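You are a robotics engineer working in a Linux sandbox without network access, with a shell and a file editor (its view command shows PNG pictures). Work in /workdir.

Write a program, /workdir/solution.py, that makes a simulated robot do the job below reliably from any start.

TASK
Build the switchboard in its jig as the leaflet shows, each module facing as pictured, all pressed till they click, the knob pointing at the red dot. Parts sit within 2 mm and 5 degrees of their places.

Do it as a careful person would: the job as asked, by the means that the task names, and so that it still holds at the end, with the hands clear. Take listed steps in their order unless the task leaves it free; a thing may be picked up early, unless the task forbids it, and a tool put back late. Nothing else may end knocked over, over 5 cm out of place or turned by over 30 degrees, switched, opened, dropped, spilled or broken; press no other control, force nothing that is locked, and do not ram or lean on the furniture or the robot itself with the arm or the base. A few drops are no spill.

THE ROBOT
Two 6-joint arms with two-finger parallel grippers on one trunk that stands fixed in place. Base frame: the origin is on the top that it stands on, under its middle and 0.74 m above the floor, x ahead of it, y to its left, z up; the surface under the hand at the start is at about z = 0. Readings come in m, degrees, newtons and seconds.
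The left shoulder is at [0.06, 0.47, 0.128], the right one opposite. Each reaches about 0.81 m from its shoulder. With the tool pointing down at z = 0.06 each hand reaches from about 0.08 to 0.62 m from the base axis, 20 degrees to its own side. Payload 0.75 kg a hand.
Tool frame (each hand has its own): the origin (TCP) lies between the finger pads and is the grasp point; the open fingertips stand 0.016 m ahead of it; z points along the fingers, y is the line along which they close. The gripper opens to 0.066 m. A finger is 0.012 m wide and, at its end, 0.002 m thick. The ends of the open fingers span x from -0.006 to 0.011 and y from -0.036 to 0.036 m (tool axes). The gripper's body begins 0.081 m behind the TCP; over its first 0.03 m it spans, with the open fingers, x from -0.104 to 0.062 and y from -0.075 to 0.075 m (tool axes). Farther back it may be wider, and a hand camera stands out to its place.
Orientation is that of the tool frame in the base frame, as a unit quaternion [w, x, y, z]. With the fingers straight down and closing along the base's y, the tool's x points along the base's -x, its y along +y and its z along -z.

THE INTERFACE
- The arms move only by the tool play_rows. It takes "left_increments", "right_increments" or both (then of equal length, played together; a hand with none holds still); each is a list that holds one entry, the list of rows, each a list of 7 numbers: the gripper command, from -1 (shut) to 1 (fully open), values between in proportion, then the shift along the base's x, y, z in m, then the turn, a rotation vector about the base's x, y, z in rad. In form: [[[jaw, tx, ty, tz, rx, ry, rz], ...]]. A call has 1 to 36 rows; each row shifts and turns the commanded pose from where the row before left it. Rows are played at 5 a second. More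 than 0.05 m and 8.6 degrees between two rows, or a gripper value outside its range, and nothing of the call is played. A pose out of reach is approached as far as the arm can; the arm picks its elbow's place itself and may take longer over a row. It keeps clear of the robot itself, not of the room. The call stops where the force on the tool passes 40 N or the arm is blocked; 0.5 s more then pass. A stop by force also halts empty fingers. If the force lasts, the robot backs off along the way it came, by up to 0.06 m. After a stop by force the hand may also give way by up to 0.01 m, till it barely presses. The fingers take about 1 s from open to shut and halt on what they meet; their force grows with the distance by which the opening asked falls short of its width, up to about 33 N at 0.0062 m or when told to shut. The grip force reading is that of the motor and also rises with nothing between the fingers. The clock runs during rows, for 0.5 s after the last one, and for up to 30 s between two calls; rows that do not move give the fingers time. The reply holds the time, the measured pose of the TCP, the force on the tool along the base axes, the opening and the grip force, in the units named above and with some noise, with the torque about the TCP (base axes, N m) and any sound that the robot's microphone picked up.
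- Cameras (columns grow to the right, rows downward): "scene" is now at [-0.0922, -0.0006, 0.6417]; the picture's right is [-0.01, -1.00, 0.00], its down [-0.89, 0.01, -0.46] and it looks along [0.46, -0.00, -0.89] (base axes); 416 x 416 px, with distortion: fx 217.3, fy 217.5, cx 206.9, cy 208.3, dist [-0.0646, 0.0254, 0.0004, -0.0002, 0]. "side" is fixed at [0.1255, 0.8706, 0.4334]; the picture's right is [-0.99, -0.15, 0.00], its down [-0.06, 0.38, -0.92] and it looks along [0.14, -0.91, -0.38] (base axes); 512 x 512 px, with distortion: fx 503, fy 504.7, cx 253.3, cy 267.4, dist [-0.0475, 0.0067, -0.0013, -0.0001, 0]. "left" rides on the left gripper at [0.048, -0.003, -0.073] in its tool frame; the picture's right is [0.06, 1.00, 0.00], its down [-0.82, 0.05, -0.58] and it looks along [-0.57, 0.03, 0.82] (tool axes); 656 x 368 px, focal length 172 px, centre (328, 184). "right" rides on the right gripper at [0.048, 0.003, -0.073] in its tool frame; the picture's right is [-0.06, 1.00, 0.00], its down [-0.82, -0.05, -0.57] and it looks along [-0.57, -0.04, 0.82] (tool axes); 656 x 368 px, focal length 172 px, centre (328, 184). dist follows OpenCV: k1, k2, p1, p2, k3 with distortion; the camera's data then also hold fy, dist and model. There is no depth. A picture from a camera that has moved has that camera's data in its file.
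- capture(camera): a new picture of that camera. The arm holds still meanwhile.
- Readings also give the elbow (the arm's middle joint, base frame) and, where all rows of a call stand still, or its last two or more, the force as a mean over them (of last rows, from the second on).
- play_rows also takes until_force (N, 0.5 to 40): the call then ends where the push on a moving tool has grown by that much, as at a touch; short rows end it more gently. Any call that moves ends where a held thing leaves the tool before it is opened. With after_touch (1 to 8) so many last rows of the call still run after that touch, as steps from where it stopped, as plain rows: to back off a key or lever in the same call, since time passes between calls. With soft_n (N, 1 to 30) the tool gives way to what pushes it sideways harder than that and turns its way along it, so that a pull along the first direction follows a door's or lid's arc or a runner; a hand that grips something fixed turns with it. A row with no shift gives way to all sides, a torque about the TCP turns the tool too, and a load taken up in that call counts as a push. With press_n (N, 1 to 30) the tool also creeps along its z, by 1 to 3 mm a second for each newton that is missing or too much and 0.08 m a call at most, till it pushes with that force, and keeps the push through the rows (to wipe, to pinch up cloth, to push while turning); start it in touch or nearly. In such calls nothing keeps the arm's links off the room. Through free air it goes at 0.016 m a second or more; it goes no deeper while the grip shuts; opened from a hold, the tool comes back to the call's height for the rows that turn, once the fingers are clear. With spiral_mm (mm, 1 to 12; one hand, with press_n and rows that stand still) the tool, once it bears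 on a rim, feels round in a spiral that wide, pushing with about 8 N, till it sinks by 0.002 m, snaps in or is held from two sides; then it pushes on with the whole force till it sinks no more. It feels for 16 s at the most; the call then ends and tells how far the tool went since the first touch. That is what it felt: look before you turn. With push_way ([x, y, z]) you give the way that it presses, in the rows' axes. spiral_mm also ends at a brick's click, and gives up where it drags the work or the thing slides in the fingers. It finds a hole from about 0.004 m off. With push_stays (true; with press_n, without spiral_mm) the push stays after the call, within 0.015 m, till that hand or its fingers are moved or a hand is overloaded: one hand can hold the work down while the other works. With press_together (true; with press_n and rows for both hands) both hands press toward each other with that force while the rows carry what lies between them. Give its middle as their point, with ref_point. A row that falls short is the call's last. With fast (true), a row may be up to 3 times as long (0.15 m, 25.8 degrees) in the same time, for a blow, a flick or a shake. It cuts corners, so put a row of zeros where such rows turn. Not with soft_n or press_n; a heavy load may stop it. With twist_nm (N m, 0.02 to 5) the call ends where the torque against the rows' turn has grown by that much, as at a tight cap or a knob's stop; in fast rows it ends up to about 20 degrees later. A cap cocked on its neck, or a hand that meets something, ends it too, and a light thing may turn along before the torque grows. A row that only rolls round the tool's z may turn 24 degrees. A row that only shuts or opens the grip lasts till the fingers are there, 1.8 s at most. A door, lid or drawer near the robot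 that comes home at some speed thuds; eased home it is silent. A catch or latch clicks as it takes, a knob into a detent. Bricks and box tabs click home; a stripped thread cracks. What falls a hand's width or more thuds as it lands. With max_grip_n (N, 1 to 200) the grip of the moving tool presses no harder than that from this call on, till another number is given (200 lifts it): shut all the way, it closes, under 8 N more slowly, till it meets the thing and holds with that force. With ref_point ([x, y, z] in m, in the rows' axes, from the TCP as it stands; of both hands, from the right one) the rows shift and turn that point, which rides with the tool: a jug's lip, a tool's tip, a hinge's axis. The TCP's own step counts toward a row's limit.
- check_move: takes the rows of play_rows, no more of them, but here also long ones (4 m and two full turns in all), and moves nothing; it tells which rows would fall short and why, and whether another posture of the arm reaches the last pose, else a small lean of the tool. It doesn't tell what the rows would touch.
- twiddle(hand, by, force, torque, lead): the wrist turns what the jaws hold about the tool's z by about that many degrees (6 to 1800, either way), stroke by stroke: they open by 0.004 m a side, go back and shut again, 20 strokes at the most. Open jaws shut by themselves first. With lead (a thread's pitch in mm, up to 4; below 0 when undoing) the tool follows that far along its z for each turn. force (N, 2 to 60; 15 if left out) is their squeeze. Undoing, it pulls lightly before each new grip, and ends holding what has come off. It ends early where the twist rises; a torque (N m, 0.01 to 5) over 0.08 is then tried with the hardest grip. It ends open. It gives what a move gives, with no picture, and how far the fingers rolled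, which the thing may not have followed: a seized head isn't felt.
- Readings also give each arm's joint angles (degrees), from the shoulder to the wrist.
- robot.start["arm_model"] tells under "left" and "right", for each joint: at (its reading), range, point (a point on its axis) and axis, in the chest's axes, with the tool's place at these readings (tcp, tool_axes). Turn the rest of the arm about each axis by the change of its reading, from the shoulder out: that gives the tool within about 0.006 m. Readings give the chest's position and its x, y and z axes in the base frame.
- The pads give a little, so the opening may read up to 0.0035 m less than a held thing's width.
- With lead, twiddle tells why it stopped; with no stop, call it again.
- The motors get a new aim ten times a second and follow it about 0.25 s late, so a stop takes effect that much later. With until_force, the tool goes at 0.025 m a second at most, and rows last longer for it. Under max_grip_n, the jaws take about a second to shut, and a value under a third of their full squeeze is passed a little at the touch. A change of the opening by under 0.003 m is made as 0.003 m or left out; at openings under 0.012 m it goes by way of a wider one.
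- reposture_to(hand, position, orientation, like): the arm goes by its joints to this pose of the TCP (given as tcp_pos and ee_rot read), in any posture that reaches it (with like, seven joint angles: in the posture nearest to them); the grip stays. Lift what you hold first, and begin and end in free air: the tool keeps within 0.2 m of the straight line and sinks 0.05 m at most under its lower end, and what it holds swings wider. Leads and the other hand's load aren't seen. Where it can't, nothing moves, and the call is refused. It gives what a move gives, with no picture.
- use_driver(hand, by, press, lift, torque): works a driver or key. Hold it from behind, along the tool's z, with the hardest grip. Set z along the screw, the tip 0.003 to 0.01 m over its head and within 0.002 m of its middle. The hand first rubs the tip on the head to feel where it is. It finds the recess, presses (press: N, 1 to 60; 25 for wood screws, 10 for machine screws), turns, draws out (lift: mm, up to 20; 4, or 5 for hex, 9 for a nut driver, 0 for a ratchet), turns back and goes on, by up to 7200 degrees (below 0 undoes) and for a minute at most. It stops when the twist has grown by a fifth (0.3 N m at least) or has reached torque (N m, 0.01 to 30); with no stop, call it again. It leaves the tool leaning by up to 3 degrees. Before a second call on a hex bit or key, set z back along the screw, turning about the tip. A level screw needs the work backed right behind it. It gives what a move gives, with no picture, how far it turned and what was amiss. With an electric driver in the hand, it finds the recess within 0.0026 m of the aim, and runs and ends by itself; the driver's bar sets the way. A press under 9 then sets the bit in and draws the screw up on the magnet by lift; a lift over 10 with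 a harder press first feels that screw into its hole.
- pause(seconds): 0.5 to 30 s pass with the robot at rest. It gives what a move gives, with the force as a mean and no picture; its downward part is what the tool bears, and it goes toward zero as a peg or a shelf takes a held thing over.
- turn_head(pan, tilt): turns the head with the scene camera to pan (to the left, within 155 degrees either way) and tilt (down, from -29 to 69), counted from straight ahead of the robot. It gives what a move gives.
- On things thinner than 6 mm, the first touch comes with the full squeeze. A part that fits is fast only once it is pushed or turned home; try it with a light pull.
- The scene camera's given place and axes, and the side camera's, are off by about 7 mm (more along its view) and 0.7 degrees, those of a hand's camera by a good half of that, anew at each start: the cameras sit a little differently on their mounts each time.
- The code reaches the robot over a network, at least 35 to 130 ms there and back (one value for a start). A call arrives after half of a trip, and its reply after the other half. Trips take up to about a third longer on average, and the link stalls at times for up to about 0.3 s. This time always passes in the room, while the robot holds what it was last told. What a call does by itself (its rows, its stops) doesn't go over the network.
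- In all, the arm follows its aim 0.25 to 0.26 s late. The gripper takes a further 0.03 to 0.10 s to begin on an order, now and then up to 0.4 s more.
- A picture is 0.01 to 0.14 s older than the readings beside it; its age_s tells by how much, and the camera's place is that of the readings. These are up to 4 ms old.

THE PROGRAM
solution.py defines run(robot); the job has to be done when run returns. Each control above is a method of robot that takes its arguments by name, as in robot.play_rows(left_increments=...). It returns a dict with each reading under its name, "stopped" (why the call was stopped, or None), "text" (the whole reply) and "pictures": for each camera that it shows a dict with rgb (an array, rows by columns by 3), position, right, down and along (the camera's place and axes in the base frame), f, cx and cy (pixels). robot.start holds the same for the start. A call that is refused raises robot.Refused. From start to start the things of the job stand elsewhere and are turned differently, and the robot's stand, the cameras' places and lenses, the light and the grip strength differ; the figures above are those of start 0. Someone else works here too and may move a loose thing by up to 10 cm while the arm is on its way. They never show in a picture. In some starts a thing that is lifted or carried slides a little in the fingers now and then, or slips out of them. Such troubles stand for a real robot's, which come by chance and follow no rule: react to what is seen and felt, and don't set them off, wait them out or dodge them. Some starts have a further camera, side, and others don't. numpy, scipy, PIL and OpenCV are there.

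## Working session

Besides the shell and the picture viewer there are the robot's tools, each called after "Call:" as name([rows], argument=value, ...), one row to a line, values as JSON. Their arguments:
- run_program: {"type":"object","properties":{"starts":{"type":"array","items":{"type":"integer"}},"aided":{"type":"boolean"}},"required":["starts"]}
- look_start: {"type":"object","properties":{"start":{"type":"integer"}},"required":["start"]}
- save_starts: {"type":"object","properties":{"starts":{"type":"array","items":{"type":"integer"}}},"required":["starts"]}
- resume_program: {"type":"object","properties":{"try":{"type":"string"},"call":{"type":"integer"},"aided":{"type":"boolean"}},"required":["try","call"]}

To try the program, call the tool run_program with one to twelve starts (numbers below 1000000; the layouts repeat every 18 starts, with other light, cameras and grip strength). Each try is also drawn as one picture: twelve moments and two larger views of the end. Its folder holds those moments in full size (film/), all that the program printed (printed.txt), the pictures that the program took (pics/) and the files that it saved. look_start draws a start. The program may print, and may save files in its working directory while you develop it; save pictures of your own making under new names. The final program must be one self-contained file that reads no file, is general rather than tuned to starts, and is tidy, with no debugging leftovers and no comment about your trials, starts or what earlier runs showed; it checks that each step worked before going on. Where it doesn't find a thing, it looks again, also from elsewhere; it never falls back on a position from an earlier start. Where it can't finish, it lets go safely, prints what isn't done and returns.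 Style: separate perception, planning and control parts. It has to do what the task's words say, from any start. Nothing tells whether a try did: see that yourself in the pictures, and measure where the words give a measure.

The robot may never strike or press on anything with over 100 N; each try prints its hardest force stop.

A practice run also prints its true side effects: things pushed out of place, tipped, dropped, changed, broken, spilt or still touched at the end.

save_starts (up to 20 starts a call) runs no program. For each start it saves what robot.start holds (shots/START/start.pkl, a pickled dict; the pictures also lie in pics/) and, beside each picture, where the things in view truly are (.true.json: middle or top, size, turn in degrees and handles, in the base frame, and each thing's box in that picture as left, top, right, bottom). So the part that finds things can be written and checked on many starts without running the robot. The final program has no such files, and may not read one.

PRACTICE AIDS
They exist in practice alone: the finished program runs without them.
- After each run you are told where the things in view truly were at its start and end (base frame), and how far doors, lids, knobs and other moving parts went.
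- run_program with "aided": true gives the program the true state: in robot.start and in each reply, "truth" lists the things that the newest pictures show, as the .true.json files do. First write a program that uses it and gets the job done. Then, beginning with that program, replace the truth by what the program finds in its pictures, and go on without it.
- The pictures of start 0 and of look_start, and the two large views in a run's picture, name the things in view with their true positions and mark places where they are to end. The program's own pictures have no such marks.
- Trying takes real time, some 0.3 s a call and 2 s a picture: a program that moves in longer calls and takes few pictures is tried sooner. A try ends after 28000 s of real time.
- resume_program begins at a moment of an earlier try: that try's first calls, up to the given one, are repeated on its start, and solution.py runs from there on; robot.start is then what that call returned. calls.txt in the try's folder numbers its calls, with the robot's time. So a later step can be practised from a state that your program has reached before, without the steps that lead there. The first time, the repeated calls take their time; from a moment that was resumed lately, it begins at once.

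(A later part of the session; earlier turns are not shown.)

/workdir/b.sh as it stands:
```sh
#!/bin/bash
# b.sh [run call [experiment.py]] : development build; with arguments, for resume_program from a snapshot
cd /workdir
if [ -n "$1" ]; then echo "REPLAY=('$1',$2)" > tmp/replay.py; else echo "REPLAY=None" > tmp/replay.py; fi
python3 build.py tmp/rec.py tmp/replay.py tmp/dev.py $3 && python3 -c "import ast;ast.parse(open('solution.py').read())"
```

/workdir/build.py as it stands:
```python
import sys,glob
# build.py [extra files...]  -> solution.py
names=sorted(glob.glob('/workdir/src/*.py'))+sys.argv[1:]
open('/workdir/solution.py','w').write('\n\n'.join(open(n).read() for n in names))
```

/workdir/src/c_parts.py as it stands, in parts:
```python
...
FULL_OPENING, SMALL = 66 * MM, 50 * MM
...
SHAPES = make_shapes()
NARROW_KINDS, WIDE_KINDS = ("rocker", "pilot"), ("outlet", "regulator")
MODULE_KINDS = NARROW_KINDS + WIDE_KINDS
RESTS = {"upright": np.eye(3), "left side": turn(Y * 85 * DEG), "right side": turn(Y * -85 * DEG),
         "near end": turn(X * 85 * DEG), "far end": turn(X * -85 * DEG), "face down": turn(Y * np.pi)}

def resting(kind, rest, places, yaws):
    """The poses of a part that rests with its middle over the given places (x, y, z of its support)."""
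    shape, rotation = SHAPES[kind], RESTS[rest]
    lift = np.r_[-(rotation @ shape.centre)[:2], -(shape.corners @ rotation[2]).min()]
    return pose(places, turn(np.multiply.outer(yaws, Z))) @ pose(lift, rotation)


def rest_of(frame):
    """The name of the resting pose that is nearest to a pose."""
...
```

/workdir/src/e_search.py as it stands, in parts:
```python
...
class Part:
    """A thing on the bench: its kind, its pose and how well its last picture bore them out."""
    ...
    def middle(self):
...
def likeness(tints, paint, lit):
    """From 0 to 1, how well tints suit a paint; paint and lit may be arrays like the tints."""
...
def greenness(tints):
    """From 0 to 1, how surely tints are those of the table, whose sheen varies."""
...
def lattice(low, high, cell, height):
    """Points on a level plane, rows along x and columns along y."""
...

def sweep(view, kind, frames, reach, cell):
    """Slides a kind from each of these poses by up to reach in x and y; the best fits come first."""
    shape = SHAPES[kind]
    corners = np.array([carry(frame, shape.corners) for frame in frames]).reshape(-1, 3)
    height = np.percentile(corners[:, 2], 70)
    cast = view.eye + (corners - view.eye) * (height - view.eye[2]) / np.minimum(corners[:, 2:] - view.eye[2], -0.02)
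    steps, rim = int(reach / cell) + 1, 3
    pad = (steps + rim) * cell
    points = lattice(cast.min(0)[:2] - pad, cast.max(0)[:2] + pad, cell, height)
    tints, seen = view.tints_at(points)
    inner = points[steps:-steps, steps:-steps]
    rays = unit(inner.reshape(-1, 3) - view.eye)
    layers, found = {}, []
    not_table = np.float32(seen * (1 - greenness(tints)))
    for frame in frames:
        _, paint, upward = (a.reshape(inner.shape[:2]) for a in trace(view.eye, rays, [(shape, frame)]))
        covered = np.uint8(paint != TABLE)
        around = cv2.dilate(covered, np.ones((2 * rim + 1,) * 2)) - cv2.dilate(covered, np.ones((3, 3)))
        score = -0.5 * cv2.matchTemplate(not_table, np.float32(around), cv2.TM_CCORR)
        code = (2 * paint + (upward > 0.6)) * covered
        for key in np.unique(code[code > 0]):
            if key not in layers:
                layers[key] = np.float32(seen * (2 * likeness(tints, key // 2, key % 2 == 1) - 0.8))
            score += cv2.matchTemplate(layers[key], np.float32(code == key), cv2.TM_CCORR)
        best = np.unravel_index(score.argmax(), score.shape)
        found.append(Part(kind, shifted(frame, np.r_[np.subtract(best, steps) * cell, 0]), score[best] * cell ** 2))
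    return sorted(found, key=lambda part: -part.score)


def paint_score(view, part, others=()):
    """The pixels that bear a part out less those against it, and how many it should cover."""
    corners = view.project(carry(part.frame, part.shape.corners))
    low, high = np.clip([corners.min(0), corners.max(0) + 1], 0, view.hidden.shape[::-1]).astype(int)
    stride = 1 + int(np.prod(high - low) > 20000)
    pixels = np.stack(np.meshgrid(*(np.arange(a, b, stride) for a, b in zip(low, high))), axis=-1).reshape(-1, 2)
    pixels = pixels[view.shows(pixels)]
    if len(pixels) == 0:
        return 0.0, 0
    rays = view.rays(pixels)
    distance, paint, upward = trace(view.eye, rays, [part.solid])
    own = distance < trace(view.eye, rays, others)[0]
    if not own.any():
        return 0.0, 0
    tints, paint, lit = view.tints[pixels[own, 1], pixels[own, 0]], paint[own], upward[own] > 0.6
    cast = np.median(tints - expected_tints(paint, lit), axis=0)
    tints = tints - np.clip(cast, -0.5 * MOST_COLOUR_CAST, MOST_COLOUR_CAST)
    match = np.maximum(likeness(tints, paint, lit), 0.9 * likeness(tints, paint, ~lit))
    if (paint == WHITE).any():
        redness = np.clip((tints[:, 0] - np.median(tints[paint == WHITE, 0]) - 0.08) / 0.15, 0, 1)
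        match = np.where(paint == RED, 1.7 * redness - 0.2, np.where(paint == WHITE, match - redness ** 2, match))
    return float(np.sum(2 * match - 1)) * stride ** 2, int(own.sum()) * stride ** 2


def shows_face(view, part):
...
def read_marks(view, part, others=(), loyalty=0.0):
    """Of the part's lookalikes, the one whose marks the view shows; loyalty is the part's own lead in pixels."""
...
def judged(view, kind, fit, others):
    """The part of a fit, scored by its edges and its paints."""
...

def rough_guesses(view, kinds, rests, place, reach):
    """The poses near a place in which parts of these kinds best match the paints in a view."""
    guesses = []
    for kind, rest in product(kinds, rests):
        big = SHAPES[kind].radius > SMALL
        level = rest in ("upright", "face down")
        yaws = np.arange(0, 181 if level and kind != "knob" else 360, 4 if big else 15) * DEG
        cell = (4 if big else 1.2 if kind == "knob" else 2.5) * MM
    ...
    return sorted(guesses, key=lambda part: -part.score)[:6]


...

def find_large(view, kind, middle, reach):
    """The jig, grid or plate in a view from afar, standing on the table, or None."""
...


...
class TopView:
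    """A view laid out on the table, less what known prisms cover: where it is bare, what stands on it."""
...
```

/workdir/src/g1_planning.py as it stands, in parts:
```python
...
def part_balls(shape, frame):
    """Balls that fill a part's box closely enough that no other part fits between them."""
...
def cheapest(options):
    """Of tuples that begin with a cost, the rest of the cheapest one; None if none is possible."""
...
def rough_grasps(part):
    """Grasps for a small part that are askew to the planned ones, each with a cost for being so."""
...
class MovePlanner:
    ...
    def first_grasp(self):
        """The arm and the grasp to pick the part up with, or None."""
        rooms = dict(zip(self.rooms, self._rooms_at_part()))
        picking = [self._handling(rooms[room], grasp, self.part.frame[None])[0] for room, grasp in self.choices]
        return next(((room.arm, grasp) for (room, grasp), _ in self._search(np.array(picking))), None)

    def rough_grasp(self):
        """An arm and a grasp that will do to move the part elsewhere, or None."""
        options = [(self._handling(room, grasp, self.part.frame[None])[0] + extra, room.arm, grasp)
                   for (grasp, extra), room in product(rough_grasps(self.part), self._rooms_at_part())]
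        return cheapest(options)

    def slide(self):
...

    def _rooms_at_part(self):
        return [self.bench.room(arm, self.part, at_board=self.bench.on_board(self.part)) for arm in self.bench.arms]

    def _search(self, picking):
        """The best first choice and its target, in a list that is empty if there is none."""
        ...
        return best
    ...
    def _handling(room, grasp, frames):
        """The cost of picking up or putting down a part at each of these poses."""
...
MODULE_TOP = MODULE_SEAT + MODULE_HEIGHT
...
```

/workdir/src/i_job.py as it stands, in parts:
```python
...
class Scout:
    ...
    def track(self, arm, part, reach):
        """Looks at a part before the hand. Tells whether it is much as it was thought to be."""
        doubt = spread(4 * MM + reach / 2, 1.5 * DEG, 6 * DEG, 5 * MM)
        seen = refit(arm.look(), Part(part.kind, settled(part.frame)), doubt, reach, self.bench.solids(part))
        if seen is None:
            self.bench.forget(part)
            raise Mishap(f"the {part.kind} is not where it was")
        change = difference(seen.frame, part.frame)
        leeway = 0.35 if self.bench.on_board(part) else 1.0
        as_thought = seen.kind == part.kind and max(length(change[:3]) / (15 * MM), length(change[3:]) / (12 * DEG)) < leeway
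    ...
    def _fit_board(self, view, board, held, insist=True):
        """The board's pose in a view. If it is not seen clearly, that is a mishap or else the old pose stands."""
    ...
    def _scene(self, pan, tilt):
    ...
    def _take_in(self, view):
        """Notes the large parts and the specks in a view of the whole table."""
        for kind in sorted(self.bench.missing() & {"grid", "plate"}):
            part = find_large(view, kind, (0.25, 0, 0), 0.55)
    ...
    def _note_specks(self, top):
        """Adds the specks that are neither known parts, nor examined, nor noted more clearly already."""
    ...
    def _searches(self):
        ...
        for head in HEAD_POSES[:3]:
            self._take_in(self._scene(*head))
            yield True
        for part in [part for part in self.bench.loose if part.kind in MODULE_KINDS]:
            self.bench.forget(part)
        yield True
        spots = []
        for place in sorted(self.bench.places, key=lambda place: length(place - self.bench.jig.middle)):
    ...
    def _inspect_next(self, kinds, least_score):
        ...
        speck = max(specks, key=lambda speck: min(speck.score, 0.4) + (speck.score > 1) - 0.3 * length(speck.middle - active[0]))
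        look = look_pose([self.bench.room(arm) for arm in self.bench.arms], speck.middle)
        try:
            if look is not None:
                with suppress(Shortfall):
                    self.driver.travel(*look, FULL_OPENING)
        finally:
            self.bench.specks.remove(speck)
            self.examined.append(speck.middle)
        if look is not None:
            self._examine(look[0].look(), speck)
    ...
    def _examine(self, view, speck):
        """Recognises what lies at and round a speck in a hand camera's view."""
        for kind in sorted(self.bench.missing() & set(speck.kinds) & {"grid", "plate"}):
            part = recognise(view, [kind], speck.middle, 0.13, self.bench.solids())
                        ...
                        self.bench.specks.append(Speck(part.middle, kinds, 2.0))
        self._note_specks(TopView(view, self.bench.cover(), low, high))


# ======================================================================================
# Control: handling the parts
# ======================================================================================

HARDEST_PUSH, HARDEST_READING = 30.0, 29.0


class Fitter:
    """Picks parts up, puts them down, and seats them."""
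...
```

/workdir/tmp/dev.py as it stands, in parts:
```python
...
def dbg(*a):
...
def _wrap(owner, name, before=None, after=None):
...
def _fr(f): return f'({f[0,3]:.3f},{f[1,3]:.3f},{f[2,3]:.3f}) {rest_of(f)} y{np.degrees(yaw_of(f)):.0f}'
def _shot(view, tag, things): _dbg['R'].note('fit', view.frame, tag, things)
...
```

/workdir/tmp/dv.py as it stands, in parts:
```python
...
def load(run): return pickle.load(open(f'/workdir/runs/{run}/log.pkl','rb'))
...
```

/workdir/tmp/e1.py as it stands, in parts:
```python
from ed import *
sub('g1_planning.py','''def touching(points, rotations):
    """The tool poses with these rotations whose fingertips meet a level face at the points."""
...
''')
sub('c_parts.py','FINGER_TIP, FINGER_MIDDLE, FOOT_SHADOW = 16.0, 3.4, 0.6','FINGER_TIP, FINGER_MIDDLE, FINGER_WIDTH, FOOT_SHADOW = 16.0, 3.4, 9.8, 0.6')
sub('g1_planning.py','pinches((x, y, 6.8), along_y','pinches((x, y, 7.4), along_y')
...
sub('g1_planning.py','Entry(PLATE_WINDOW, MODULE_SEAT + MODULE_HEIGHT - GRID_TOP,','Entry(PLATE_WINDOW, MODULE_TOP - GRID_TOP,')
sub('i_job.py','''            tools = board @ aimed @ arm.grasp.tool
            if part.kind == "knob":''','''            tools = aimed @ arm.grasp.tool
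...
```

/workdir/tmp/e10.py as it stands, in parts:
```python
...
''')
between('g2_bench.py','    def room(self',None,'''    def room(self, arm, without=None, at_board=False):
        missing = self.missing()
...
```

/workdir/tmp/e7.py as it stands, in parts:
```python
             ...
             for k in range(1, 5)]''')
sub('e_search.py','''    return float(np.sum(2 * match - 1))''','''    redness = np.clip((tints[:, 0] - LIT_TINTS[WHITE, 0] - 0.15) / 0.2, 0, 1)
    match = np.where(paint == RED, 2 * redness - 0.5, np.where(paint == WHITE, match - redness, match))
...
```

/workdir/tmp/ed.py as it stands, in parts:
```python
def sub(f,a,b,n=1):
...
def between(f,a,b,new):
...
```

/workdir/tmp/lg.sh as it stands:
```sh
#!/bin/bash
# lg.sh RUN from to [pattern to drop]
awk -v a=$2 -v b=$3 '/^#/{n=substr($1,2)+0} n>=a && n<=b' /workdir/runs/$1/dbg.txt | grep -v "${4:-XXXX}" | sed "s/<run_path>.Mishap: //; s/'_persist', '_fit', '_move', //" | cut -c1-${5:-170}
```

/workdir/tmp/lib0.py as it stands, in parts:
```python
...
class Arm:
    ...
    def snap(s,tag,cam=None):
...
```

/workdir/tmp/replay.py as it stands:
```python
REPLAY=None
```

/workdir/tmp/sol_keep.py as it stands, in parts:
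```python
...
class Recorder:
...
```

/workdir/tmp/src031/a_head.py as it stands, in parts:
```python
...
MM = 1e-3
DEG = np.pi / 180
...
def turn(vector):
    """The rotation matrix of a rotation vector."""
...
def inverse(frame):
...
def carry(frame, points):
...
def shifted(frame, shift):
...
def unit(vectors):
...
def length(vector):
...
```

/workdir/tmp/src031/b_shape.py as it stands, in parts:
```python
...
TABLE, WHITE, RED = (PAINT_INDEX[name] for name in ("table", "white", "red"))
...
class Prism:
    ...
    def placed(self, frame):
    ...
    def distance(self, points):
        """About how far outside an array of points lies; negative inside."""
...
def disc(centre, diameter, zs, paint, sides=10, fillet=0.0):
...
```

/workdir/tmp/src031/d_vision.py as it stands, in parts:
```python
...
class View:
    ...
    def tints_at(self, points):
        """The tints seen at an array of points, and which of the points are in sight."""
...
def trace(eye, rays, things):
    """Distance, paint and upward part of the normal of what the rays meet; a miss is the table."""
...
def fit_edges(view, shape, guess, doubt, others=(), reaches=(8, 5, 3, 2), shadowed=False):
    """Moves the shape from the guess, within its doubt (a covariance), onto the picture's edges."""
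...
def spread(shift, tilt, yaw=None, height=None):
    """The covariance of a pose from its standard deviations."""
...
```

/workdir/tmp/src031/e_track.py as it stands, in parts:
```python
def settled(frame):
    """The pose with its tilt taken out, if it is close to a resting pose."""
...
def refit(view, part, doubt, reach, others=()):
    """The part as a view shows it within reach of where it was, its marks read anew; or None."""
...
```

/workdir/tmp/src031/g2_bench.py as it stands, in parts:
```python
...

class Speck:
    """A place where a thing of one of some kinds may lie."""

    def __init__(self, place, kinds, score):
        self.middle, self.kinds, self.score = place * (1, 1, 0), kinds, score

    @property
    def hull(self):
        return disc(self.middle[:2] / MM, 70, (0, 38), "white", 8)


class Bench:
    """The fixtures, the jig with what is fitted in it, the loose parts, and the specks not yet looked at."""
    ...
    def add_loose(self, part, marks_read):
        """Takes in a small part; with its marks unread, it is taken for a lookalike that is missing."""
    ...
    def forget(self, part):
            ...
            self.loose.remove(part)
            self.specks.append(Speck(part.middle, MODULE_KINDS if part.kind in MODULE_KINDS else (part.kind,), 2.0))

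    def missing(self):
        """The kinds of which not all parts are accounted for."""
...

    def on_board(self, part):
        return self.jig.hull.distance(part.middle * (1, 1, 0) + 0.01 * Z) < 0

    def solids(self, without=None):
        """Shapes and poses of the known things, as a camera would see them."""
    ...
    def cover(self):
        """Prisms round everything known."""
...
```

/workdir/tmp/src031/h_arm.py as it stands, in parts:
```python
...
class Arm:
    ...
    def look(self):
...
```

```bash
cd /workdir/tmp && rm -rf src039 && cp -r ../src src039 && cat > e2.py <<'E'
from ed import *
sub('c_parts.py','''def resting(kind, rest, places, yaws):
    """The poses of a part that rests with its middle over the given places (x, y, z of its support)."""
    shape, rotation = SHAPES[kind], RESTS[rest]
''','''def resting(kind, rest, places, yaws, tilt=0 * X):
    """The poses of a part that rests with its middle over the given places (x, y, z of its support)."""
    shape, rotation = SHAPES[kind], turn(tilt) @ RESTS[rest]
''')
between('e_search.py','def sweep(','def paint_score(','''def sweep(view, kind, frames, reach, cell, others=()):
    """Slides a kind from each of these poses by up to reach in x and y; the best fits come first.

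    What the table or the other things account for is no evidence for it.
    """
    shape = SHAPES[kind]
    corners = np.array([carry(frame, shape.corners) for frame in frames]).reshape(-1, 3)
    height = np.percentile(corners[:, 2], 70)
    cast = view.eye + (corners - view.eye) * (height - view.eye[2]) / np.minimum(corners[:, 2:] - view.eye[2], -0.02)
    steps, rim = int(reach / cell) + 1, 3
    pad = (steps + rim) * cell
    points = lattice(cast.min(0)[:2] - pad, cast.max(0)[:2] + pad, cell, height)
    tints, seen = view.tints_at(points)
    behind, upward = paints_seen(view, points, others)
    known = (behind != TABLE) * np.maximum(likeness(tints, behind, upward), likeness(tints, behind, ~upward))
    strange = np.float32(seen * (1 - np.where(behind == TABLE, greenness(tints), known)))
    layers, found = {}, []
    for frame in frames:
        paint, upward = paints_seen(view, points[steps:-steps, steps:-steps], [(shape, frame)])
        covered = np.uint8(paint != TABLE)
        around = cv2.dilate(covered, np.ones((2 * rim + 1,) * 2)) - cv2.dilate(covered, np.ones((3, 3)))
        score = -0.5 * cv2.matchTemplate(strange, np.float32(around), cv2.TM_CCORR)
        code = (2 * paint + upward) * covered
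        for key in np.unique(code[code > 0]):
            if key not in layers:
                layers[key] = np.float32(seen * ((2 - 1.2 * known) * likeness(tints, key // 2, key % 2 == 1) - 0.8))
            score += cv2.matchTemplate(layers[key], np.float32(code == key), cv2.TM_CCORR)
        best = np.unravel_index(score.argmax(), score.shape)
        found.append(Part(kind, shifted(frame, np.r_[np.subtract(best, steps) * cell, 0]), score[best] * cell ** 2))
    return sorted(found, key=lambda part: -part.score)


''')
sub('e_search.py','''def sweep(''','''def paints_seen(view, points, things):
    """The paint that some things show towards each point of a lattice, and whether it faces up."""
    _, paint, upward = trace(view.eye, unit(points.reshape(-1, 3) - view.eye), things)
    return paint.reshape(points.shape[:2]), upward.reshape(points.shape[:2]) > 0.6


def sweep(''')
between('e_search.py','def rough_guesses(','def find_large(','''def rough_guesses(view, kind, rest, place, reach, tilt=0 * X, others=()):
    """The poses near a place, resting so, in which a kind best matches the paints in a view."""
    big = SHAPES[kind].radius > SMALL
    level = rest in ("upright", "face down")
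    yaws = np.arange(0, 181 if level and kind != "knob" else 360, 4 if big else 15) * DEG
    cell = (4 if big else 1.2 if kind == "knob" else 2.5) * MM
    return sweep(view, kind, resting(kind, rest, place, yaws, tilt), reach, cell, others)


def refined(view, guess, doubt, others, reaches):
    """A rough guess with its marks read and its edges fitted, and scored."""
    part = guess
    for each in (reaches, (4, 3, 2)):
        part = read_marks(view, part, others)
        fit = fit_edges(view, part.shape, part.frame, doubt, others, each)
        part.frame = fit.frame
    return judged(view, part.kind, fit, others) if fit.count > 12 else part_unseen(guess)


def part_unseen(guess):
    return Part(guess.kind, guess.frame)


def rests_of(kind):
    """The ways in which a kind is laid out, and the others in which it may come to lie."""
    if kind in MODULE_KINDS:
        return ("upright", "left side"), ("near end", "face down")
    return ("upright",), ("face down",) * (kind == "knob")


def recognise(view, kinds, place, reach, others=()):
    """The part of one of these kinds that is best seen resting on the table near a place, or None."""
    best = Part(None, None, 1.02)
    for rests in rests_of(kinds[0]):
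        guesses = [guess for kind, rest in product(kinds, rests)
                   for guess in rough_guesses(view, kind, rest, place, reach)[:1 if len(kinds) > 1 else 3]]
        for guess in sorted(guesses, key=lambda part: -part.score)[:6]:
            part = refined(view, guess, spread(4 * MM, 1 * DEG, 10 * DEG, 2 * MM), others, (6, 4, 3))
            if part.score > best.score and abs(part.middle[2] - guess.middle[2]) < 9 * MM:
                best = part
        if best.score > 1.2:
            break
    return best if best.kind else None


def recognise_fallen(view, kind, place, reach, others):
    """The part of a kind that is best seen near a place, lying anyhow on or against the other things; or None."""
    tilts = [0 * X] + [side * tilt * DEG for side in (1, -1) for tilt in (25 * X, (12 if kind in LARGE_KINDS else 25) * Y)]
    guesses = [guess for rest, tilt, height in product(sum(rests_of(kind), ()), tilts, (10, 30, 50))
               for guess in rough_guesses(view, kind, rest, place + height * MM * Z, reach, tilt, others)[:2]]
    best = Part(None, None, 1.02)
    for guess in sorted(guesses, key=lambda part: -part.score)[:25]:
        part = refined(view, guess, spread(8 * MM, 12 * DEG), others, (9, 6, 4, 3))
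        apart = all(shape.hull.placed(frame).distance(part.middle) > 0 for shape, frame in others if shape.radius < SMALL)
        if part.score > best.score and (apart or kind in LARGE_KINDS):
            best = part
    return best if best.kind else None


''')
sub('e_search.py','''if fit.count > 12 else part_unseen(guess)


def part_unseen(guess):
    return Part(guess.kind, guess.frame)
''','''if fit.count > 12 else Part(guess.kind, guess.frame)
''')
sub('c_parts.py','''NARROW_KINDS, WIDE_KINDS = ("rocker", "pilot"), ("outlet", "regulator")''','''NARROW_KINDS, WIDE_KINDS, LARGE_KINDS = ("rocker", "pilot"), ("outlet", "regulator"), ("grid", "plate")''')
between('g2_bench.py','class Speck:','class Bench:','''class Speck:
    """A place where a thing of one of some kinds may lie: on the table, or on something up to so high."""

    def __init__(self, place, kinds, score, height=0.0):
        self.middle, self.kinds, self.score, self.height = place * (1, 1, 0), kinds, score, height

    @property
    def hull(self):
        return disc(self.middle[:2] / MM, 70, (0, 38 + self.height / MM), "white", 8)


''')
sub('g2_bench.py','''            self.specks.append(Speck(part.middle, MODULE_KINDS if part.kind in MODULE_KINDS else (part.kind,), 2.0))
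''','''            kinds = MODULE_KINDS if part.kind in MODULE_KINDS else (part.kind,)
            self.specks.append(Speck(part.middle, kinds, 2.0, MODULE_TOP * MM * self.on_board(part, 40 * MM)))
''')
sub('g2_bench.py','''    def on_board(self, part):
        return self.jig.hull.distance(part.middle * (1, 1, 0) + 0.01 * Z) < 0
''','''    def on_board(self, part, margin=0.0):
        """Whether a part reaches over the jig, or to within a margin of it."""
        points = part_balls(part.shape, part.frame)[:, :3]
        return self.jig.hull.distance(points * (1, 1, 0) + 0.01 * Z).min() < margin
''')
sub('i_job.py','''        doubt = spread(4 * MM + reach / 2, 1.5 * DEG, 6 * DEG, 5 * MM)
        seen = refit(arm.look(), Part(part.kind, settled(part.frame)), doubt, reach, self.bench.solids(part))
        if seen is None:
''','''        view, others, on_board = arm.look(), self.bench.solids(part), self.bench.on_board(part)
        doubt = spread(4 * MM + reach / 2, (4 if on_board else 1.5) * DEG, 6 * DEG, 5 * MM)
        seen = refit(view, Part(part.kind, part.frame if on_board else settled(part.frame)), doubt, reach, others)
        if seen and seen.score < 0.85 and part.kind in LARGE_KINDS:  # It may have been moved along its length.
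            found = recognise(view, [part.kind], part.middle * (1, 1, 0), 0.13, others)
            found = found and refit(view, found, doubt, 0, others)
            seen = found if found and found.score > seen.score + 0.05 else seen
        if seen is None:
''')
sub('i_job.py','leeway = 0.35 if self.bench.on_board(part) else 1.0','leeway = 0.35 if on_board else 1.0')
sub('i_job.py','''self.bench.missing() & {"grid", "plate"}''','''self.bench.missing() & set(LARGE_KINDS)''')
sub('i_job.py','''set(speck.kinds) & {"grid", "plate"}''','''set(speck.kinds) & set(LARGE_KINDS)''')
sub('i_job.py','''            self._take_in(self._scene(*head))
            yield True
''','''            self._take_in(self._scene(*head))
            yield True
        for x in (-0.06, 0.06):
            self.bench.specks.append(Speck(carry(self.bench.jig.frame, x * X), tuple(self.bench.missing()), 0.15, MODULE_TOP * MM))
            yield True
''')
sub('i_job.py','for arm in self.bench.arms], speck.middle)','for arm in self.bench.arms], speck.middle + speck.height * Z)')
sub('i_job.py','''        if look is not None:
            self._examine(look[0].look(), speck)
        return True
''','''        if look is not None:
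            view = look[0].look()
            self._examine(view, speck)
            if speck.height:
                self._examine_board(view, speck)
        return True
''')
sub('i_job.py','''        self._note_specks(TopView(view, self.bench.cover(), low, high))
''','''        self._note_specks(TopView(view, self.bench.cover(), low, high))

    def _examine_board(self, view, speck):
        """Recognises a missing part that has fallen on or against the board, near a speck."""
        for kind in sorted(self.bench.missing() & set(speck.kinds)):
            part = recognise_fallen(view, kind, speck.middle, 0.1, self.bench.solids())
            if part and part.kind in self.bench.missing():
                self.bench.add_loose(part, shows_face(view, part))
                board = self._fit_board(view, self.bench.jig.frame, None, insist=False)
                part.frame = self.bench.jig.frame @ inverse(board) @ part.frame
''')
sub('g1_planning.py','''        rooms = dict(zip(self.rooms, self._rooms_at_part()))
        picking = [self._handling(rooms[room], grasp, self.part.frame[None])[0] for room, grasp in self.choices]
''','''        picking = [self._picking(room, grasp) for room, grasp in self.choices]
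''')
sub('g1_planning.py','''        options = [(self._handling(room, grasp, self.part.frame[None])[0] + extra, room.arm, grasp)
                   for (grasp, extra), room in product(rough_grasps(self.part), self._rooms_at_part())]
        return cheapest(options)
''','''        return cheapest((self._picking(room, grasp) + extra, room.arm, grasp)
                        for (grasp, extra), room in product(rough_grasps(self.part), self.rooms))
''')
between('g1_planning.py','    def _rooms_at_part(self):','    def _search(','''    def _picking(self, room, grasp):
        """The cost of picking the part up where it lies. On the board, the fingers may have to brush that."""
        cost = self._handling(room, grasp, self.part.frame[None])[0]
        if np.isinf(cost) and self.bench.on_board(self.part):
            return 3 + self._handling(self.bench.room(room.arm, self.part, at_board=True), grasp, self.part.frame[None])[0]
        return cost

''')
E
python3 e2.py && sed -n '/^def rough_grasps/,/^def grasp_as_held/p' ../src/g1_planning.py && cat > drop.py <<'E'
# dev only: opens the jaws at random moments on the way to a seat
DROP_P = globals().get('DROP_P', 0.5)
_drop = {'at': None, 'rng': None, 'done': {}}
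def _arm_drop(s, arm, f):
    if _drop['rng'] is None: _drop['rng'] = np.random.default_rng(int(abs(f[0, 3]) * 1e7) + globals().get('DROP_SEED', 0))
    rng = _drop['rng']; key = len(s.bench.fitted); kinds = globals().get('DROP_KINDS')
    _drop['at'] = None
    if _drop['done'].get(key, 0) < globals().get('DROP_MAX', 1) and rng.random() < DROP_P and (not kinds or arm.part.kind in kinds):
        call = int(rng.choice([0, 0, 0, 1, 2, 3, 4])); _drop.update(at=[call, rng.uniform(0.45, 0.85) if call == 0 else rng.uniform(0, 0.9)], key=key, arm=arm, seat=f)
_wrap(Fitter, 'seat', before=_arm_drop)
_rec_getattr = Recorder.__getattr__
def _dropping(s, name):
    call = _rec_getattr(s, name)
    if name != 'play_rows': return call
    def play(**kw):
        (k, (rows,)), = kw.items(); at = _drop['at']
        if at is None or not k.startswith(_drop['arm'].side) or _drop['arm'].part is None: return call(**kw)
        at[0] -= 1
        if at[0] >= 0: return call(**kw)
        arm = _drop['arm']; _drop['at'] = None; _drop['done'][_drop['key']] = _drop['done'].get(_drop['key'], 0) + 1
        n = max(0, int(at[1] * len(rows)) - 1); jaw = min(1, 2 * (arm.opening + 0.012) / FULL_OPENING - 1)
        rows = rows[:n] + [[jaw, *r[1:]] for r in rows[n:n + 2]]
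        call(**{k: [rows + [[jaw, 0, 0, 0, 0, 0, 0]]]})
        r = dict(call(**{k: [[[jaw, 0, 0, 0.025, 0, 0, 0]] * 2 + [[-1, 0, 0, 0, 0, 0, 0]]]})); r['stopped'] = 'dropped'
        dbg('DROPPED', arm.part.kind, 'call', at, 'row', n, 'tcp', r[arm.side + '_tcp_pos'], 'seat', _drop['seat'][:3, 3], r[arm.side + '_grip_width'])
        return r
    return play
Recorder.__getattr__ = _dropping
MAX_CALLS = 1300
E
cat >> dev.py <<'E'
def _after_fallen(r, view, kind, place, *a, **k):
    dbg('   fallen', kind, place[:2].round(3), '->', None if r is None else f'{r.kind} {r.score:.2f} {_fr(r.frame)} tilt {np.degrees(np.arccos(min(1, RESTS[rest_of(r.frame)][2] @ r.frame[2, :3]))):.0f}')
    _shot(view, 'fallen', [(r.kind, r.frame)] if r else [])
_wrap(globals(), 'recognise_fallen', after=_after_fallen)
E
sed -i 's/^_wrap(Arm, .bear.*$/&\n/' dev.py; tail -c 900 dev.py; cd .. && python3 - <<'E'
import pickle
print(list(pickle.load(open('runs/039_start137/snap.pkl','rb')))[-4:], list(pickle.load(open('runs/039_start142/snap.pkl','rb')))[:4])
E
```

```text
def rough_grasps(part):
    """Grasps for a small part that are askew to the planned ones, each with a cost for being so."""
    for grasp in grasps_for(part.kind):
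        pinch = part.frame @ grasp.tool @ PINCH
        for skew, roll in product((0, 10, -10, 18, -18), (0, 12, -12)):
            askew = moved(pinch, np.r_[0, 0, 0, skew * DEG * Z]) @ pose(rotation=spin(0, roll * DEG))
            across = 2 * np.abs(carry(inverse(askew) @ part.frame, part.shape.corners)[:, 1]).max()
            opening = min(across + 12 * MM, FULL_OPENING)
            if askew[2, 2] < -0.4 and opening > across + 5 * MM and askew[2, 3] > abs(askew[2, 1]) * opening / 2 + 3 * MM:
                tool = inverse(part.frame) @ askew @ inverse(PINCH)
                yield Grasp(tool, grasp.width, opening, rough=True), abs(skew) / 40 + abs(roll) / 20


def grasp_as_held(kind, tool):
(job._fit, kind, job.bench.jig.frame @ pose((x * MM, 0, z * MM)))
            except Unfinished as reason: print('Not done', reason)
            job.stand_back()
    try: _replay_run(robot)
    finally: pickle.dump(_snaps, open(f'/workdir/runs/{REPLAY[0]}/snap.pkl' if REPLAY else 'snap.pkl', 'wb'))
_wrap(Arm, 'bear', after=lambda r, arm, home, f: arm.part is None and dbg('      bear', f[-1], mmdeg(difference(arm.tool, home)), 'tilt', np.degrees(arm.tool[2, :2]).round(1), arm.force, getattr(arm, "torque", 0), arm.clicks))

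def _after_fallen(r, view, kind, place, *a, **k):
    dbg('   fallen', kind, place[:2].round(3), '->', None if r is None else f'{r.kind} {r.score:.2f} {_fr(r.frame)} tilt {np.degrees(np.arccos(min(1, RESTS[rest_of(r.frame)][2] @ r.frame[2, :3]))):.0f}')
    _shot(view, 'fallen', [(r.kind, r.frame)] if r else [])
_wrap(globals(), 'recognise_fallen', after=_after_fallen)
[263, 280, 288, 293] [45, 48, 56, 65]
```

```bash
cd /workdir && ./b.sh 039_start137 288
```

```text
(no output)
```

Call:
resume_program(try="039_start137", call=288)

```text
start 137: the program ran to its end; ended at 676 s after 148 calls; force stops 0; side effects: none; picture: runs/040_start137/film.png
truly, at the start (base frame, m): module grid middle [0.138, 0.192, 0.005], turned -166.0 degrees; pilot light middle [0.148, -0.005, 0.011], turned -124.0 degrees; rocker switch middle [0.179, -0.256, 0.011], turned -68.0 degrees; rocker switch middle [0.292, -0.329, 0.011], turned -157.0 degrees; rocker switch middle [0.281, -0.19, 0.011], turned 12.0 degrees; fan regulator middle [0.349, -0.485, 0.019], turned -8.0 degrees; outlet module middle [0.379, -0.275, 0.015], turned 97.0 degrees; regulator knob middle [0.409, 0.013, 0.007], turned -169.0 degrees; face plate middle [0.347, 0.389, 0.005], turned 10.0 degrees; switchboard leaflet middle [0.552, -0.032, 0.133], turned -89.0 degrees
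truly, at the end (base frame, m): module grid middle [0.287, 0.02, 0.035], turned -90.0 degrees; pilot light middle [0.287, 0.101, 0.038], turned -90.0 degrees; rocker switch middle [0.287, 0.055, 0.039], turned -90.0 degrees; rocker switch middle [0.287, 0.032, 0.039], turned -90.0 degrees; rocker switch middle [0.287, 0.078, 0.039], turned -90.0 degrees; fan regulator middle [0.287, -0.003, 0.041], turned -90.0 degrees; outlet module middle [0.287, -0.049, 0.037], turned -90.0 degrees; regulator knob middle [0.287, -0.003, 0.059], turned -90.0 degrees; face plate middle [0.287, 0.02, 0.045], turned -90.0 degrees
Mishap: the right arm was stopped
```

```bash
cd /workdir && bash tmp/lg.sh 040_start137 288 330 bear 200 | head -50
```

```text
#288 466s SEAT right regulator
#290 470s    held regulator -> 0.94 slip [-0.3 -0.1  3.2  0.5 -0.1 -0.1]
#290 470s    sight board [-0.4 -0.9 -0.2  0.1 -0.6  0.1] part in board [20.3  0.2 82.2 -1.2 -0.2  0. ]
#291 471s       step 2 to z 73.7 err [ 0.3  1.9 -2.5  0.2 -0.7] [4.6 7.7 0.2]
#292 472s       step 3 to z 62.7 err [ 0.7 -1.   0.4 -0.2  0. ] [ 3.   5.5 -1.1]
#293 472s    held regulator -> 0.96 slip [-0.2  0.   2.3 -0.1 -1.8 -0.2]
#293 472s    sight board [-0.   0.3 -0.2 -0.  -0.1 -0. ] part in board [26.  -4.3 61.  -7.1  4.3  0.4]
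#294 474s !!! MISHAP the right arm was stopped ['seat', '_enter', 'go', 'follow', 'follow_joints', '_send']
#297 478s examine rocker [0.289 0.002] 2.0
#297 478s    fallen regulator [0.289 0.002] -> regulator 1.24 (0.287,0.003,0.040) upright y-95 tilt 25
#297 478s PICK left regulator (0.288,0.003,0.041) upright y-96 lean 37 w45 
#300 497s    refit regulator -> regulator 0.93 [-0.8 -1.5  0.2 -3.4  1.6 -0.9]
#302 499s    refit regulator -> regulator 0.93 [-0.2 -0.3 -0.3 -0.2 -0.2  0.1]
#304 503s   jaw 0 -> 43.8
#306 504s    held regulator -> 0.86 slip [-0.2 -0.   0.   0.2 -0.6 -0.1]
#306 504s SEAT left regulator
#308 507s    held regulator -> 0.96 slip [ 0.1  0.   0.1  0.  -0.8 -0. ]
#308 507s    sight board [ 0.4 -0.2 -0.2 -0.2 -0.2  0. ] part in board [24.7 -0.7 83.  -0.7 -0.8 -0.3]
#309 509s       step 2 to z 73.7 err [-0.2  0.1  2.3  0.2 -0.3] [-2.5  6.7 -1.7]
#310 510s       step 4 to z 62.7 err [ 0.7  0.1  1.1  0.1 -0.1] [-0.2 -2.2  1.3]
#311 510s    held regulator -> 0.95 slip [0.  0.  0.  0.1 0.3 0. ]
#311 510s    sight board [-0.2  0.2 -0.1  0.1  0.1 -0.1] part in board [24.9  3.4 63.9  7.1  6.1 -0.2]
#312 512s       step 4 to z 55.7 err [ 0.5  0.3 -0.3  0.   0.3] [ 0.  -0.9  1.1]
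#313 513s       step 3 to z 50.2 err [-0.2 -0.  -0.9 -0.1  0. ] [ 1.4 -4.2  2.1]
#314 518s       step 20 to z 28.0 err [-0.  -0.2  1.8  0.2 -0.3] [ 2.2 -4.6 -0.4]
#315 518s    held regulator -> 0.97 slip [ 0.2  0.   0.  -0.1  0.2 -0. ]
#315 518s    sight board [ 0.1  0.1  0.1  0.2 -0.1 -0. ] part in board [22.8 -0.2 29.7  0.2 -0.3 -0. ]
#320 523s   pushed [ 0.1 -0.1  0.2 -0.5 -0.1 -0. ] [ 3.3 -5.  14.7] clicks 4 pops 0
#320 523s   let go (0.291,0.006,0.022) upright y-90 [ 3.3 -5.  14.7]
#321 524s   jaw 54 -> 53.2
#322 526s SECURED regulator
#322 526s PICK right outlet (0.385,-0.265,0.001) upright y97 lean 1 w45 
#325 534s    refit outlet -> outlet 0.85 [-0.1 -1.5 -0.5 -2.8 -0.4 -0.1]
#327 535s    refit outlet -> outlet 0.93 [-0.4  0.7 -0.4 -1.   0.2  0.1]
#329 539s   jaw 0 -> 43.8
```

```bash
cd /workdir && ./b.sh "" "" tmp/drop.py && tail -5 solution.py
```

```text
        dbg('DROPPED', arm.part.kind, 'call', at, 'row', n, 'tcp', r[arm.side + '_tcp_pos'], 'seat', _drop['seat'][:3, 3], r[arm.side + '_grip_width'])
        return r
    return play
Recorder.__getattr__ = _dropping
MAX_CALLS = 1300
```

Call:
run_program(starts=[100,101,102,103,104,105,106,107])

```text
start 100: the program ran to its end; ended at 1910 s after 1174 calls; force stops 0; side effects: none; picture: runs/041_start100/film.png
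truly, at the start (base frame, m): module grid middle [0.15, 0.081, 0.005], turned 79.0 degrees; pilot light middle [0.279, -0.337, 0.011], turned 148.0 degrees; rocker switch middle [0.221, -0.202, 0.011], turned 132.0 degrees; rocker switch middle [0.129, -0.341, 0.011], turned 54.0 degrees; rocker switch middle [0.322, -0.171, 0.011], turned 98.0 degrees; fan regulator middle [0.479, -0.334, 0.019], turned -92.0 degrees; outlet module middle [0.404, -0.238, 0.015], turned -117.0 degrees; regulator knob middle [0.486, -0.257, 0.007], turned 142.0 degrees; face plate middle [0.473, 0.422, 0.005], turned -50.0 degrees; switchboard leaflet middle [0.636, -0.046, 0.133], turned -94.0 degrees
truly, at the end (base frame, m): module grid middle [0.338, 0.021, 0.035], turned -90.0 degrees; pilot light middle [0.337, 0.101, 0.038], turned -90.0 degrees; rocker switch middle [0.55, -0.45, 0.011], turned 112.0 degrees; rocker switch middle [0.13, -0.341, 0.011], turned 54.0 degrees; rocker switch middle [0.345, 0.064, 0.051], turned -107.0 degrees; fan regulator middle [0.479, -0.334, 0.019], turned -92.0 degrees; outlet module middle [0.404, -0.238, 0.015], turned -117.0 degrees; regulator knob middle [0.486, -0.257, 0.007], turned 142.0 degrees; face plate middle [0.473, 0.422, 0.005], turned -50.0 degrees
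Mishap: the grid is not where it was
Mishap: the left arm was stopped
Mishap: the left arm was stopped
Mishap: the rocker is not getting to its seat
Mishap: the rocker is not getting to its seat
Mishap: the rocker is not getting to its seat
Mishap: the rocker is not where it was
Mishap: the rocker is not getting to its seat
Mishap: the rocker is not getting to its seat
Mishap: the rocker is not where it was
Not done: rocker, rocker, rocker, regulator, outlet, plate, knob (too many mishaps)

start 101: the program ran to its end; ended at 1223 s after 799 calls; force stops 0; side effects: none; picture: runs/041_start101/film.png
truly, at the start (base frame, m): module grid middle [0.138, 0.192, 0.005], turned -166.0 degrees; pilot light middle [0.148, -0.005, 0.011], turned -124.0 degrees; rocker switch middle [0.179, -0.256, 0.011], turned -68.0 degrees; rocker switch middle [0.292, -0.329, 0.011], turned -157.0 degrees; rocker switch middle [0.281, -0.19, 0.011], turned 12.0 degrees; fan regulator middle [0.349, -0.485, 0.019], turned -8.0 degrees; outlet module middle [0.379, -0.275, 0.015], turned 97.0 degrees; regulator knob middle [0.409, 0.013, 0.007], turned -169.0 degrees; face plate middle [0.347, 0.389, 0.005], turned 10.0 degrees; switchboard leaflet middle [0.552, -0.032, 0.133], turned -89.0 degrees
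truly, at the end (base frame, m): module grid middle [0.288, 0.02, 0.035], turned -90.0 degrees; pilot light middle [0.288, 0.101, 0.038], turned 90.0 degrees; rocker switch middle [0.206, -0.197, 0.011], turned -68.0 degrees; rocker switch middle [0.495, -0.376, 0.011], turned -150.0 degrees; rocker switch middle [0.287, 0.078, 0.04], turned -91.0 degrees; fan regulator middle [0.349, -0.485, 0.019], turned -8.0 degrees; outlet module middle [0.404, -0.19, 0.015], turned 99.0 degrees; regulator knob middle [0.409, 0.013, 0.007], turned -169.0 degrees; face plate middle [0.347, 0.389, 0.005], turned 10.0 degrees
Mishap: the left arm was stopped
Mishap: the left arm was stopped
Mishap: the left arm was stopped
Mishap: the rocker is not where it was
Mishap: the rocker is not getting to its seat
Mishap: the rocker is not getting to its seat
Mishap: the rocker is not where it was
Mishap: the rocker is not where it was
Mishap: the rocker is not where it was
Mishap: the rocker is not where it was
Not done: rocker, rocker, rocker, regulator, outlet, plate, knob (too many mishaps)

start 102: the program ran to its end; ended at 667 s after 434 calls; force stops 0; side effects: none; picture: runs/041_start102/film.png
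truly, at the start (base frame, m): module grid middle [0.106, 0.272, 0.005], turned 139.0 degrees; pilot light middle [0.18, -0.197, 0.011], turned -101.0 degrees; rocker switch middle [0.145, -0.128, 0.011], turned -56.0 degrees; rocker switch middle [0.226, -0.419, 0.017], turned 58.0 degrees; rocker switch middle [0.418, -0.135, 0.011], turned 78.0 degrees; fan regulator middle [0.345, -0.384, 0.019], turned -140.0 degrees; outlet module middle [0.382, -0.234, 0.015], turned -35.0 degrees; regulator knob middle [0.442, -0.01, 0.007], turned 178.0 degrees; face plate middle [0.346, 0.325, 0.005], turned -127.0 degrees; switchboard leaflet middle [0.618, -0.094, 0.133], turned -88.0 degrees
truly, at the end (base frame, m): module grid middle [0.288, -0.03, 0.035], turned -90.0 degrees; pilot light middle [0.287, 0.05, 0.038], turned -90.0 degrees; rocker switch middle [0.287, 0.004, 0.039], turned -90.0 degrees; rocker switch middle [0.288, -0.019, 0.039], turned -90.0 degrees; rocker switch middle [0.287, 0.027, 0.039], turned -90.0 degrees; fan regulator middle [0.288, -0.053, 0.041], turned -90.0 degrees; outlet module middle [0.288, -0.099, 0.037], turned -90.0 degrees; regulator knob middle [0.288, -0.053, 0.059], turned -91.0 degrees; face plate middle [0.288, -0.03, 0.045], turned 90.0 degrees
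Mishap: the left arm was stopped
Mishap: the right arm was stopped
Mishap: the right arm was stopped

start 103: the program ran to its end; ended at 2095 s after 1228 calls; force stops 0; side effects: none; picture: runs/041_start103/film.png
truly, at the start (base frame, m): module grid middle [0.151, 0.255, 0.005], turned 149.0 degrees; pilot light middle [0.463, -0.227, 0.011], turned 115.0 degrees; rocker switch middle [0.233, -0.259, 0.011], turned -33.0 degrees; rocker switch middle [0.323, -0.436, 0.011], turned 136.0 degrees; rocker switch middle [0.457, -0.103, 0.011], turned 103.0 degrees; fan regulator middle [0.288, -0.53, 0.019], turned -26.0 degrees; outlet module middle [0.339, -0.315, 0.015], turned -82.0 degrees; regulator knob middle [0.473, -0.377, 0.007], turned -22.0 degrees; face plate middle [0.502, 0.205, 0.005], turned -88.0 degrees; switchboard leaflet middle [0.611, -0.172, 0.133], turned -88.0 degrees
truly, at the end (base frame, m): module grid middle [0.338, -0.08, 0.035], turned -90.0 degrees; pilot light middle [0.337, 0.0, 0.038], turned -90.0 degrees; rocker switch middle [0.226, -0.134, 0.011], turned 4.0 degrees; rocker switch middle [0.323, -0.436, 0.011], turned 136.0 degrees; rocker switch middle [0.437, -0.045, 0.017], turned -87.0 degrees; fan regulator middle [0.288, -0.53, 0.019], turned -26.0 degrees; outlet module middle [0.339, -0.315, 0.015], turned -82.0 degrees; regulator knob middle [0.473, -0.377, 0.007], turned -22.0 degrees; face plate middle [0.502, 0.205, 0.005], turned -88.0 degrees; green spool middle [0.449, 0.79, 0.031], turned -180.0 degrees
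Mishap: the right arm was stopped
Mishap: the rocker is not getting to its seat
Mishap: the rocker is not getting to its seat
Mishap: the rocker is not getting to its seat
Mishap: the rocker is not getting to its seat
Mishap: the rocker is not getting to its seat
Mishap: the rocker is not getting to its seat
Mishap: the rocker is not getting to its seat
Not done: rocker, rocker, rocker, regulator, outlet, plate, knob (too many mishaps)

start 104: the program ran to its end; ended at 916 s after 594 calls; force stops 0; side effects: none; picture: runs/041_start104/film.png
truly, at the start (base frame, m): module grid middle [0.39, -0.211, 0.005], turned -15.0 degrees; pilot light middle [0.216, 0.348, 0.011], turned 116.0 degrees; rocker switch middle [0.289, 0.133, 0.011], turned 56.0 degrees; rocker switch middle [0.259, 0.227, 0.011], turned 177.0 degrees; rocker switch middle [0.18, 0.146, 0.011], turned 171.0 degrees; fan regulator middle [-0.006, 0.157, 0.019], turned -142.0 degrees; outlet module middle [0.132, 0.223, 0.015], turned -81.0 degrees; regulator knob middle [0.046, 0.293, 0.007], turned -57.0 degrees; face plate middle [0.131, -0.273, 0.005], turned 163.0 degrees
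truly, at the end (base frame, m): module grid middle [0.162, -0.02, 0.035], turned 90.0 degrees; pilot light middle [0.162, -0.101, 0.038], turned 90.0 degrees; rocker switch middle [0.159, -0.055, 0.051], turned 90.0 degrees; rocker switch middle [0.376, 0.208, 0.011], turned -172.0 degrees; rocker switch middle [0.162, -0.078, 0.039], turned 90.0 degrees; fan regulator middle [-0.006, 0.157, 0.019], turned -142.0 degrees; outlet module middle [0.132, 0.223, 0.015], turned -81.0 degrees; regulator knob middle [0.046, 0.293, 0.007], turned -57.0 degrees; face plate middle [0.131, -0.273, 0.005], turned 163.0 degrees
Mishap: the right arm was stopped
Mishap: the right arm fell short
Mishap: the right arm fell short
Mishap: the right arm fell short
Mishap: the right arm fell short
Mishap: the right arm was stopped
Mishap: the rocker is not getting to its seat
Mishap: the rocker is not where it was
Mishap: the rocker is not where it was
Not done: rocker, rocker, regulator, outlet, plate, knob (too many mishaps)

start 105: the program ran to its end; ended at 1338 s after 798 calls; force stops 0; side effects: none; picture: runs/041_start105/film.png
truly, at the start (base frame, m): module grid middle [0.145, 0.102, 0.005], turned 2.0 degrees; pilot light middle [0.494, -0.356, 0.011], turned -117.0 degrees; rocker switch middle [0.175, -0.085, 0.011], turned 23.0 degrees; rocker switch middle [0.201, -0.416, 0.011], turned -134.0 degrees; rocker switch middle [0.229, -0.219, 0.011], turned -152.0 degrees; fan regulator middle [0.474, -0.482, 0.019], turned -137.0 degrees; outlet module middle [0.351, -0.374, 0.015], turned 6.0 degrees; regulator knob middle [0.439, -0.19, 0.007], turned 167.0 degrees; face plate middle [0.247, 0.329, 0.005], turned 177.0 degrees; switchboard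 leaflet middle [0.667, -0.156, 0.133], turned -86.0 degrees
truly, at the end (base frame, m): module grid middle [0.338, -0.08, 0.035], turned -90.0 degrees; pilot light middle [0.337, 0.0, 0.038], turned 90.0 degrees; rocker switch middle [0.338, -0.069, 0.039], turned -90.0 degrees; rocker switch middle [0.338, -0.046, 0.039], turned -91.0 degrees; rocker switch middle [0.337, -0.023, 0.039], turned -90.0 degrees; fan regulator middle [0.338, -0.103, 0.041], turned -90.0 degrees; outlet module middle [0.338, -0.149, 0.037], turned -90.0 degrees; regulator knob middle [0.338, -0.103, 0.059], turned -89.0 degrees; face plate middle [0.338, -0.08, 0.045], turned -90.0 degrees; green spool middle [0.449, 0.79, 0.031], turned -180.0 degrees
Mishap: the right arm was stopped
Mishap: the right arm was stopped
Mishap: the pilot is not where it was
Mishap: the right arm was stopped
Mishap: the right arm was stopped
Mishap: the rocker is not where it was
Mishap: the right arm was stopped
Mishap: the right arm was stopped
Mishap: the right arm was stopped
Mishap: the plate cannot be taken as it lies
Mishap: the plate is not where it was

start 106: the program ran to its end; ended at 1025 s after 644 calls; force stops 3, the hardest at 40 N; side effects: none; picture: runs/041_start106/film.png
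truly, at the start (base frame, m): module grid middle [0.101, 0.167, 0.005], turned -76.0 degrees; pilot light middle [0.114, -0.153, 0.011], turned 12.0 degrees; rocker switch middle [0.142, -0.078, 0.011], turned 17.0 degrees; rocker switch middle [0.056, -0.304, 0.017], turned 104.0 degrees; rocker switch middle [0.214, -0.16, 0.011], turned -133.0 degrees; fan regulator middle [0.255, -0.292, 0.019], turned 90.0 degrees; outlet module middle [0.369, -0.166, 0.015], turned -122.0 degrees; regulator knob middle [0.371, -0.024, 0.007], turned -163.0 degrees; face plate middle [0.265, 0.311, 0.005], turned -96.0 degrees; switchboard leaflet middle [0.522, 0.152, 0.133], turned -86.0 degrees
truly, at the end (base frame, m): module grid middle [0.238, 0.02, 0.035], turned -90.0 degrees; pilot light middle [0.238, 0.101, 0.038], turned -90.0 degrees; rocker switch middle [0.205, -0.168, 0.011], turned 16.0 degrees; rocker switch middle [0.171, -0.348, 0.011], turned 104.0 degrees; rocker switch middle [0.262, 0.076, 0.056], turned -82.0 degrees; fan regulator middle [0.255, -0.292, 0.019], turned 90.0 degrees; outlet module middle [0.369, -0.166, 0.015], turned -122.0 degrees; regulator knob middle [0.371, -0.024, 0.007], turned -163.0 degrees; face plate middle [0.265, 0.311, 0.005], turned -96.0 degrees; switchboard leaflet middle [0.522, 0.152, 0.133], turned -86.0 degrees
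Mishap: the left arm was stopped
Mishap: the left arm was stopped
Mishap: the rocker is not where it was
Mishap: the rocker is not where it was
Mishap: the right arm was stopped
Mishap: the rocker is not where it was
Mishap: the rocker is not where it was
Mishap: the right arm was stopped
Mishap: the right arm was stopped
Not done: rocker, rocker, rocker, regulator, outlet, plate, knob (too many mishaps)

start 107: the program ran to its end; ended at 1988 s after 1209 calls; force stops 0; side effects: none; picture: runs/041_start107/film.png
truly, at the start (base frame, m): module grid middle [0.146, 0.301, 0.005], turned -8.0 degrees; pilot light middle [0.239, -0.223, 0.011], turned 4.0 degrees; rocker switch middle [0.227, -0.037, 0.011], turned 150.0 degrees; rocker switch middle [0.212, -0.375, 0.011], turned -88.0 degrees; rocker switch middle [0.259, -0.137, 0.011], turned 177.0 degrees; fan regulator middle [0.408, -0.363, 0.019], turned 123.0 degrees; outlet module middle [0.392, -0.247, 0.015], turned -84.0 degrees; regulator knob middle [0.33, -0.135, 0.007], turned -175.0 degrees; face plate middle [0.401, 0.403, 0.005], turned -90.0 degrees; switchboard leaflet middle [0.582, -0.069, 0.133], turned -98.0 degrees
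truly, at the end (base frame, m): module grid middle [0.337, 0.071, 0.035], turned -90.0 degrees; pilot light middle [0.337, 0.151, 0.038], turned -90.0 degrees; rocker switch middle [0.337, 0.128, 0.039], turned -89.0 degrees; rocker switch middle [0.337, 0.082, 0.039], turned -90.0 degrees; rocker switch middle [0.337, 0.105, 0.039], turned -89.0 degrees; fan regulator middle [0.337, 0.048, 0.041], turned -90.0 degrees; outlet module middle [0.338, 0.002, 0.037], turned -90.0 degrees; regulator knob middle [0.337, 0.047, 0.061], turned -86.0 degrees; face plate middle [0.337, 0.071, 0.045], turned 90.0 degrees
Mishap: the right arm fell short
Mishap: the grid is not where it was
Mishap: the left arm was stopped
Mishap: the left arm was stopped
Mishap: the rocker is not getting to its seat
Mishap: the rocker is not where it was
Mishap: the rocker is not getting to its seat
Mishap: the rocker is not where it was
Mishap: the rocker is not where it was
Mishap: the left arm was stopped
Mishap: the right arm was stopped
Mishap: the left arm was stopped
Not done: knob (the knob was not found)
```

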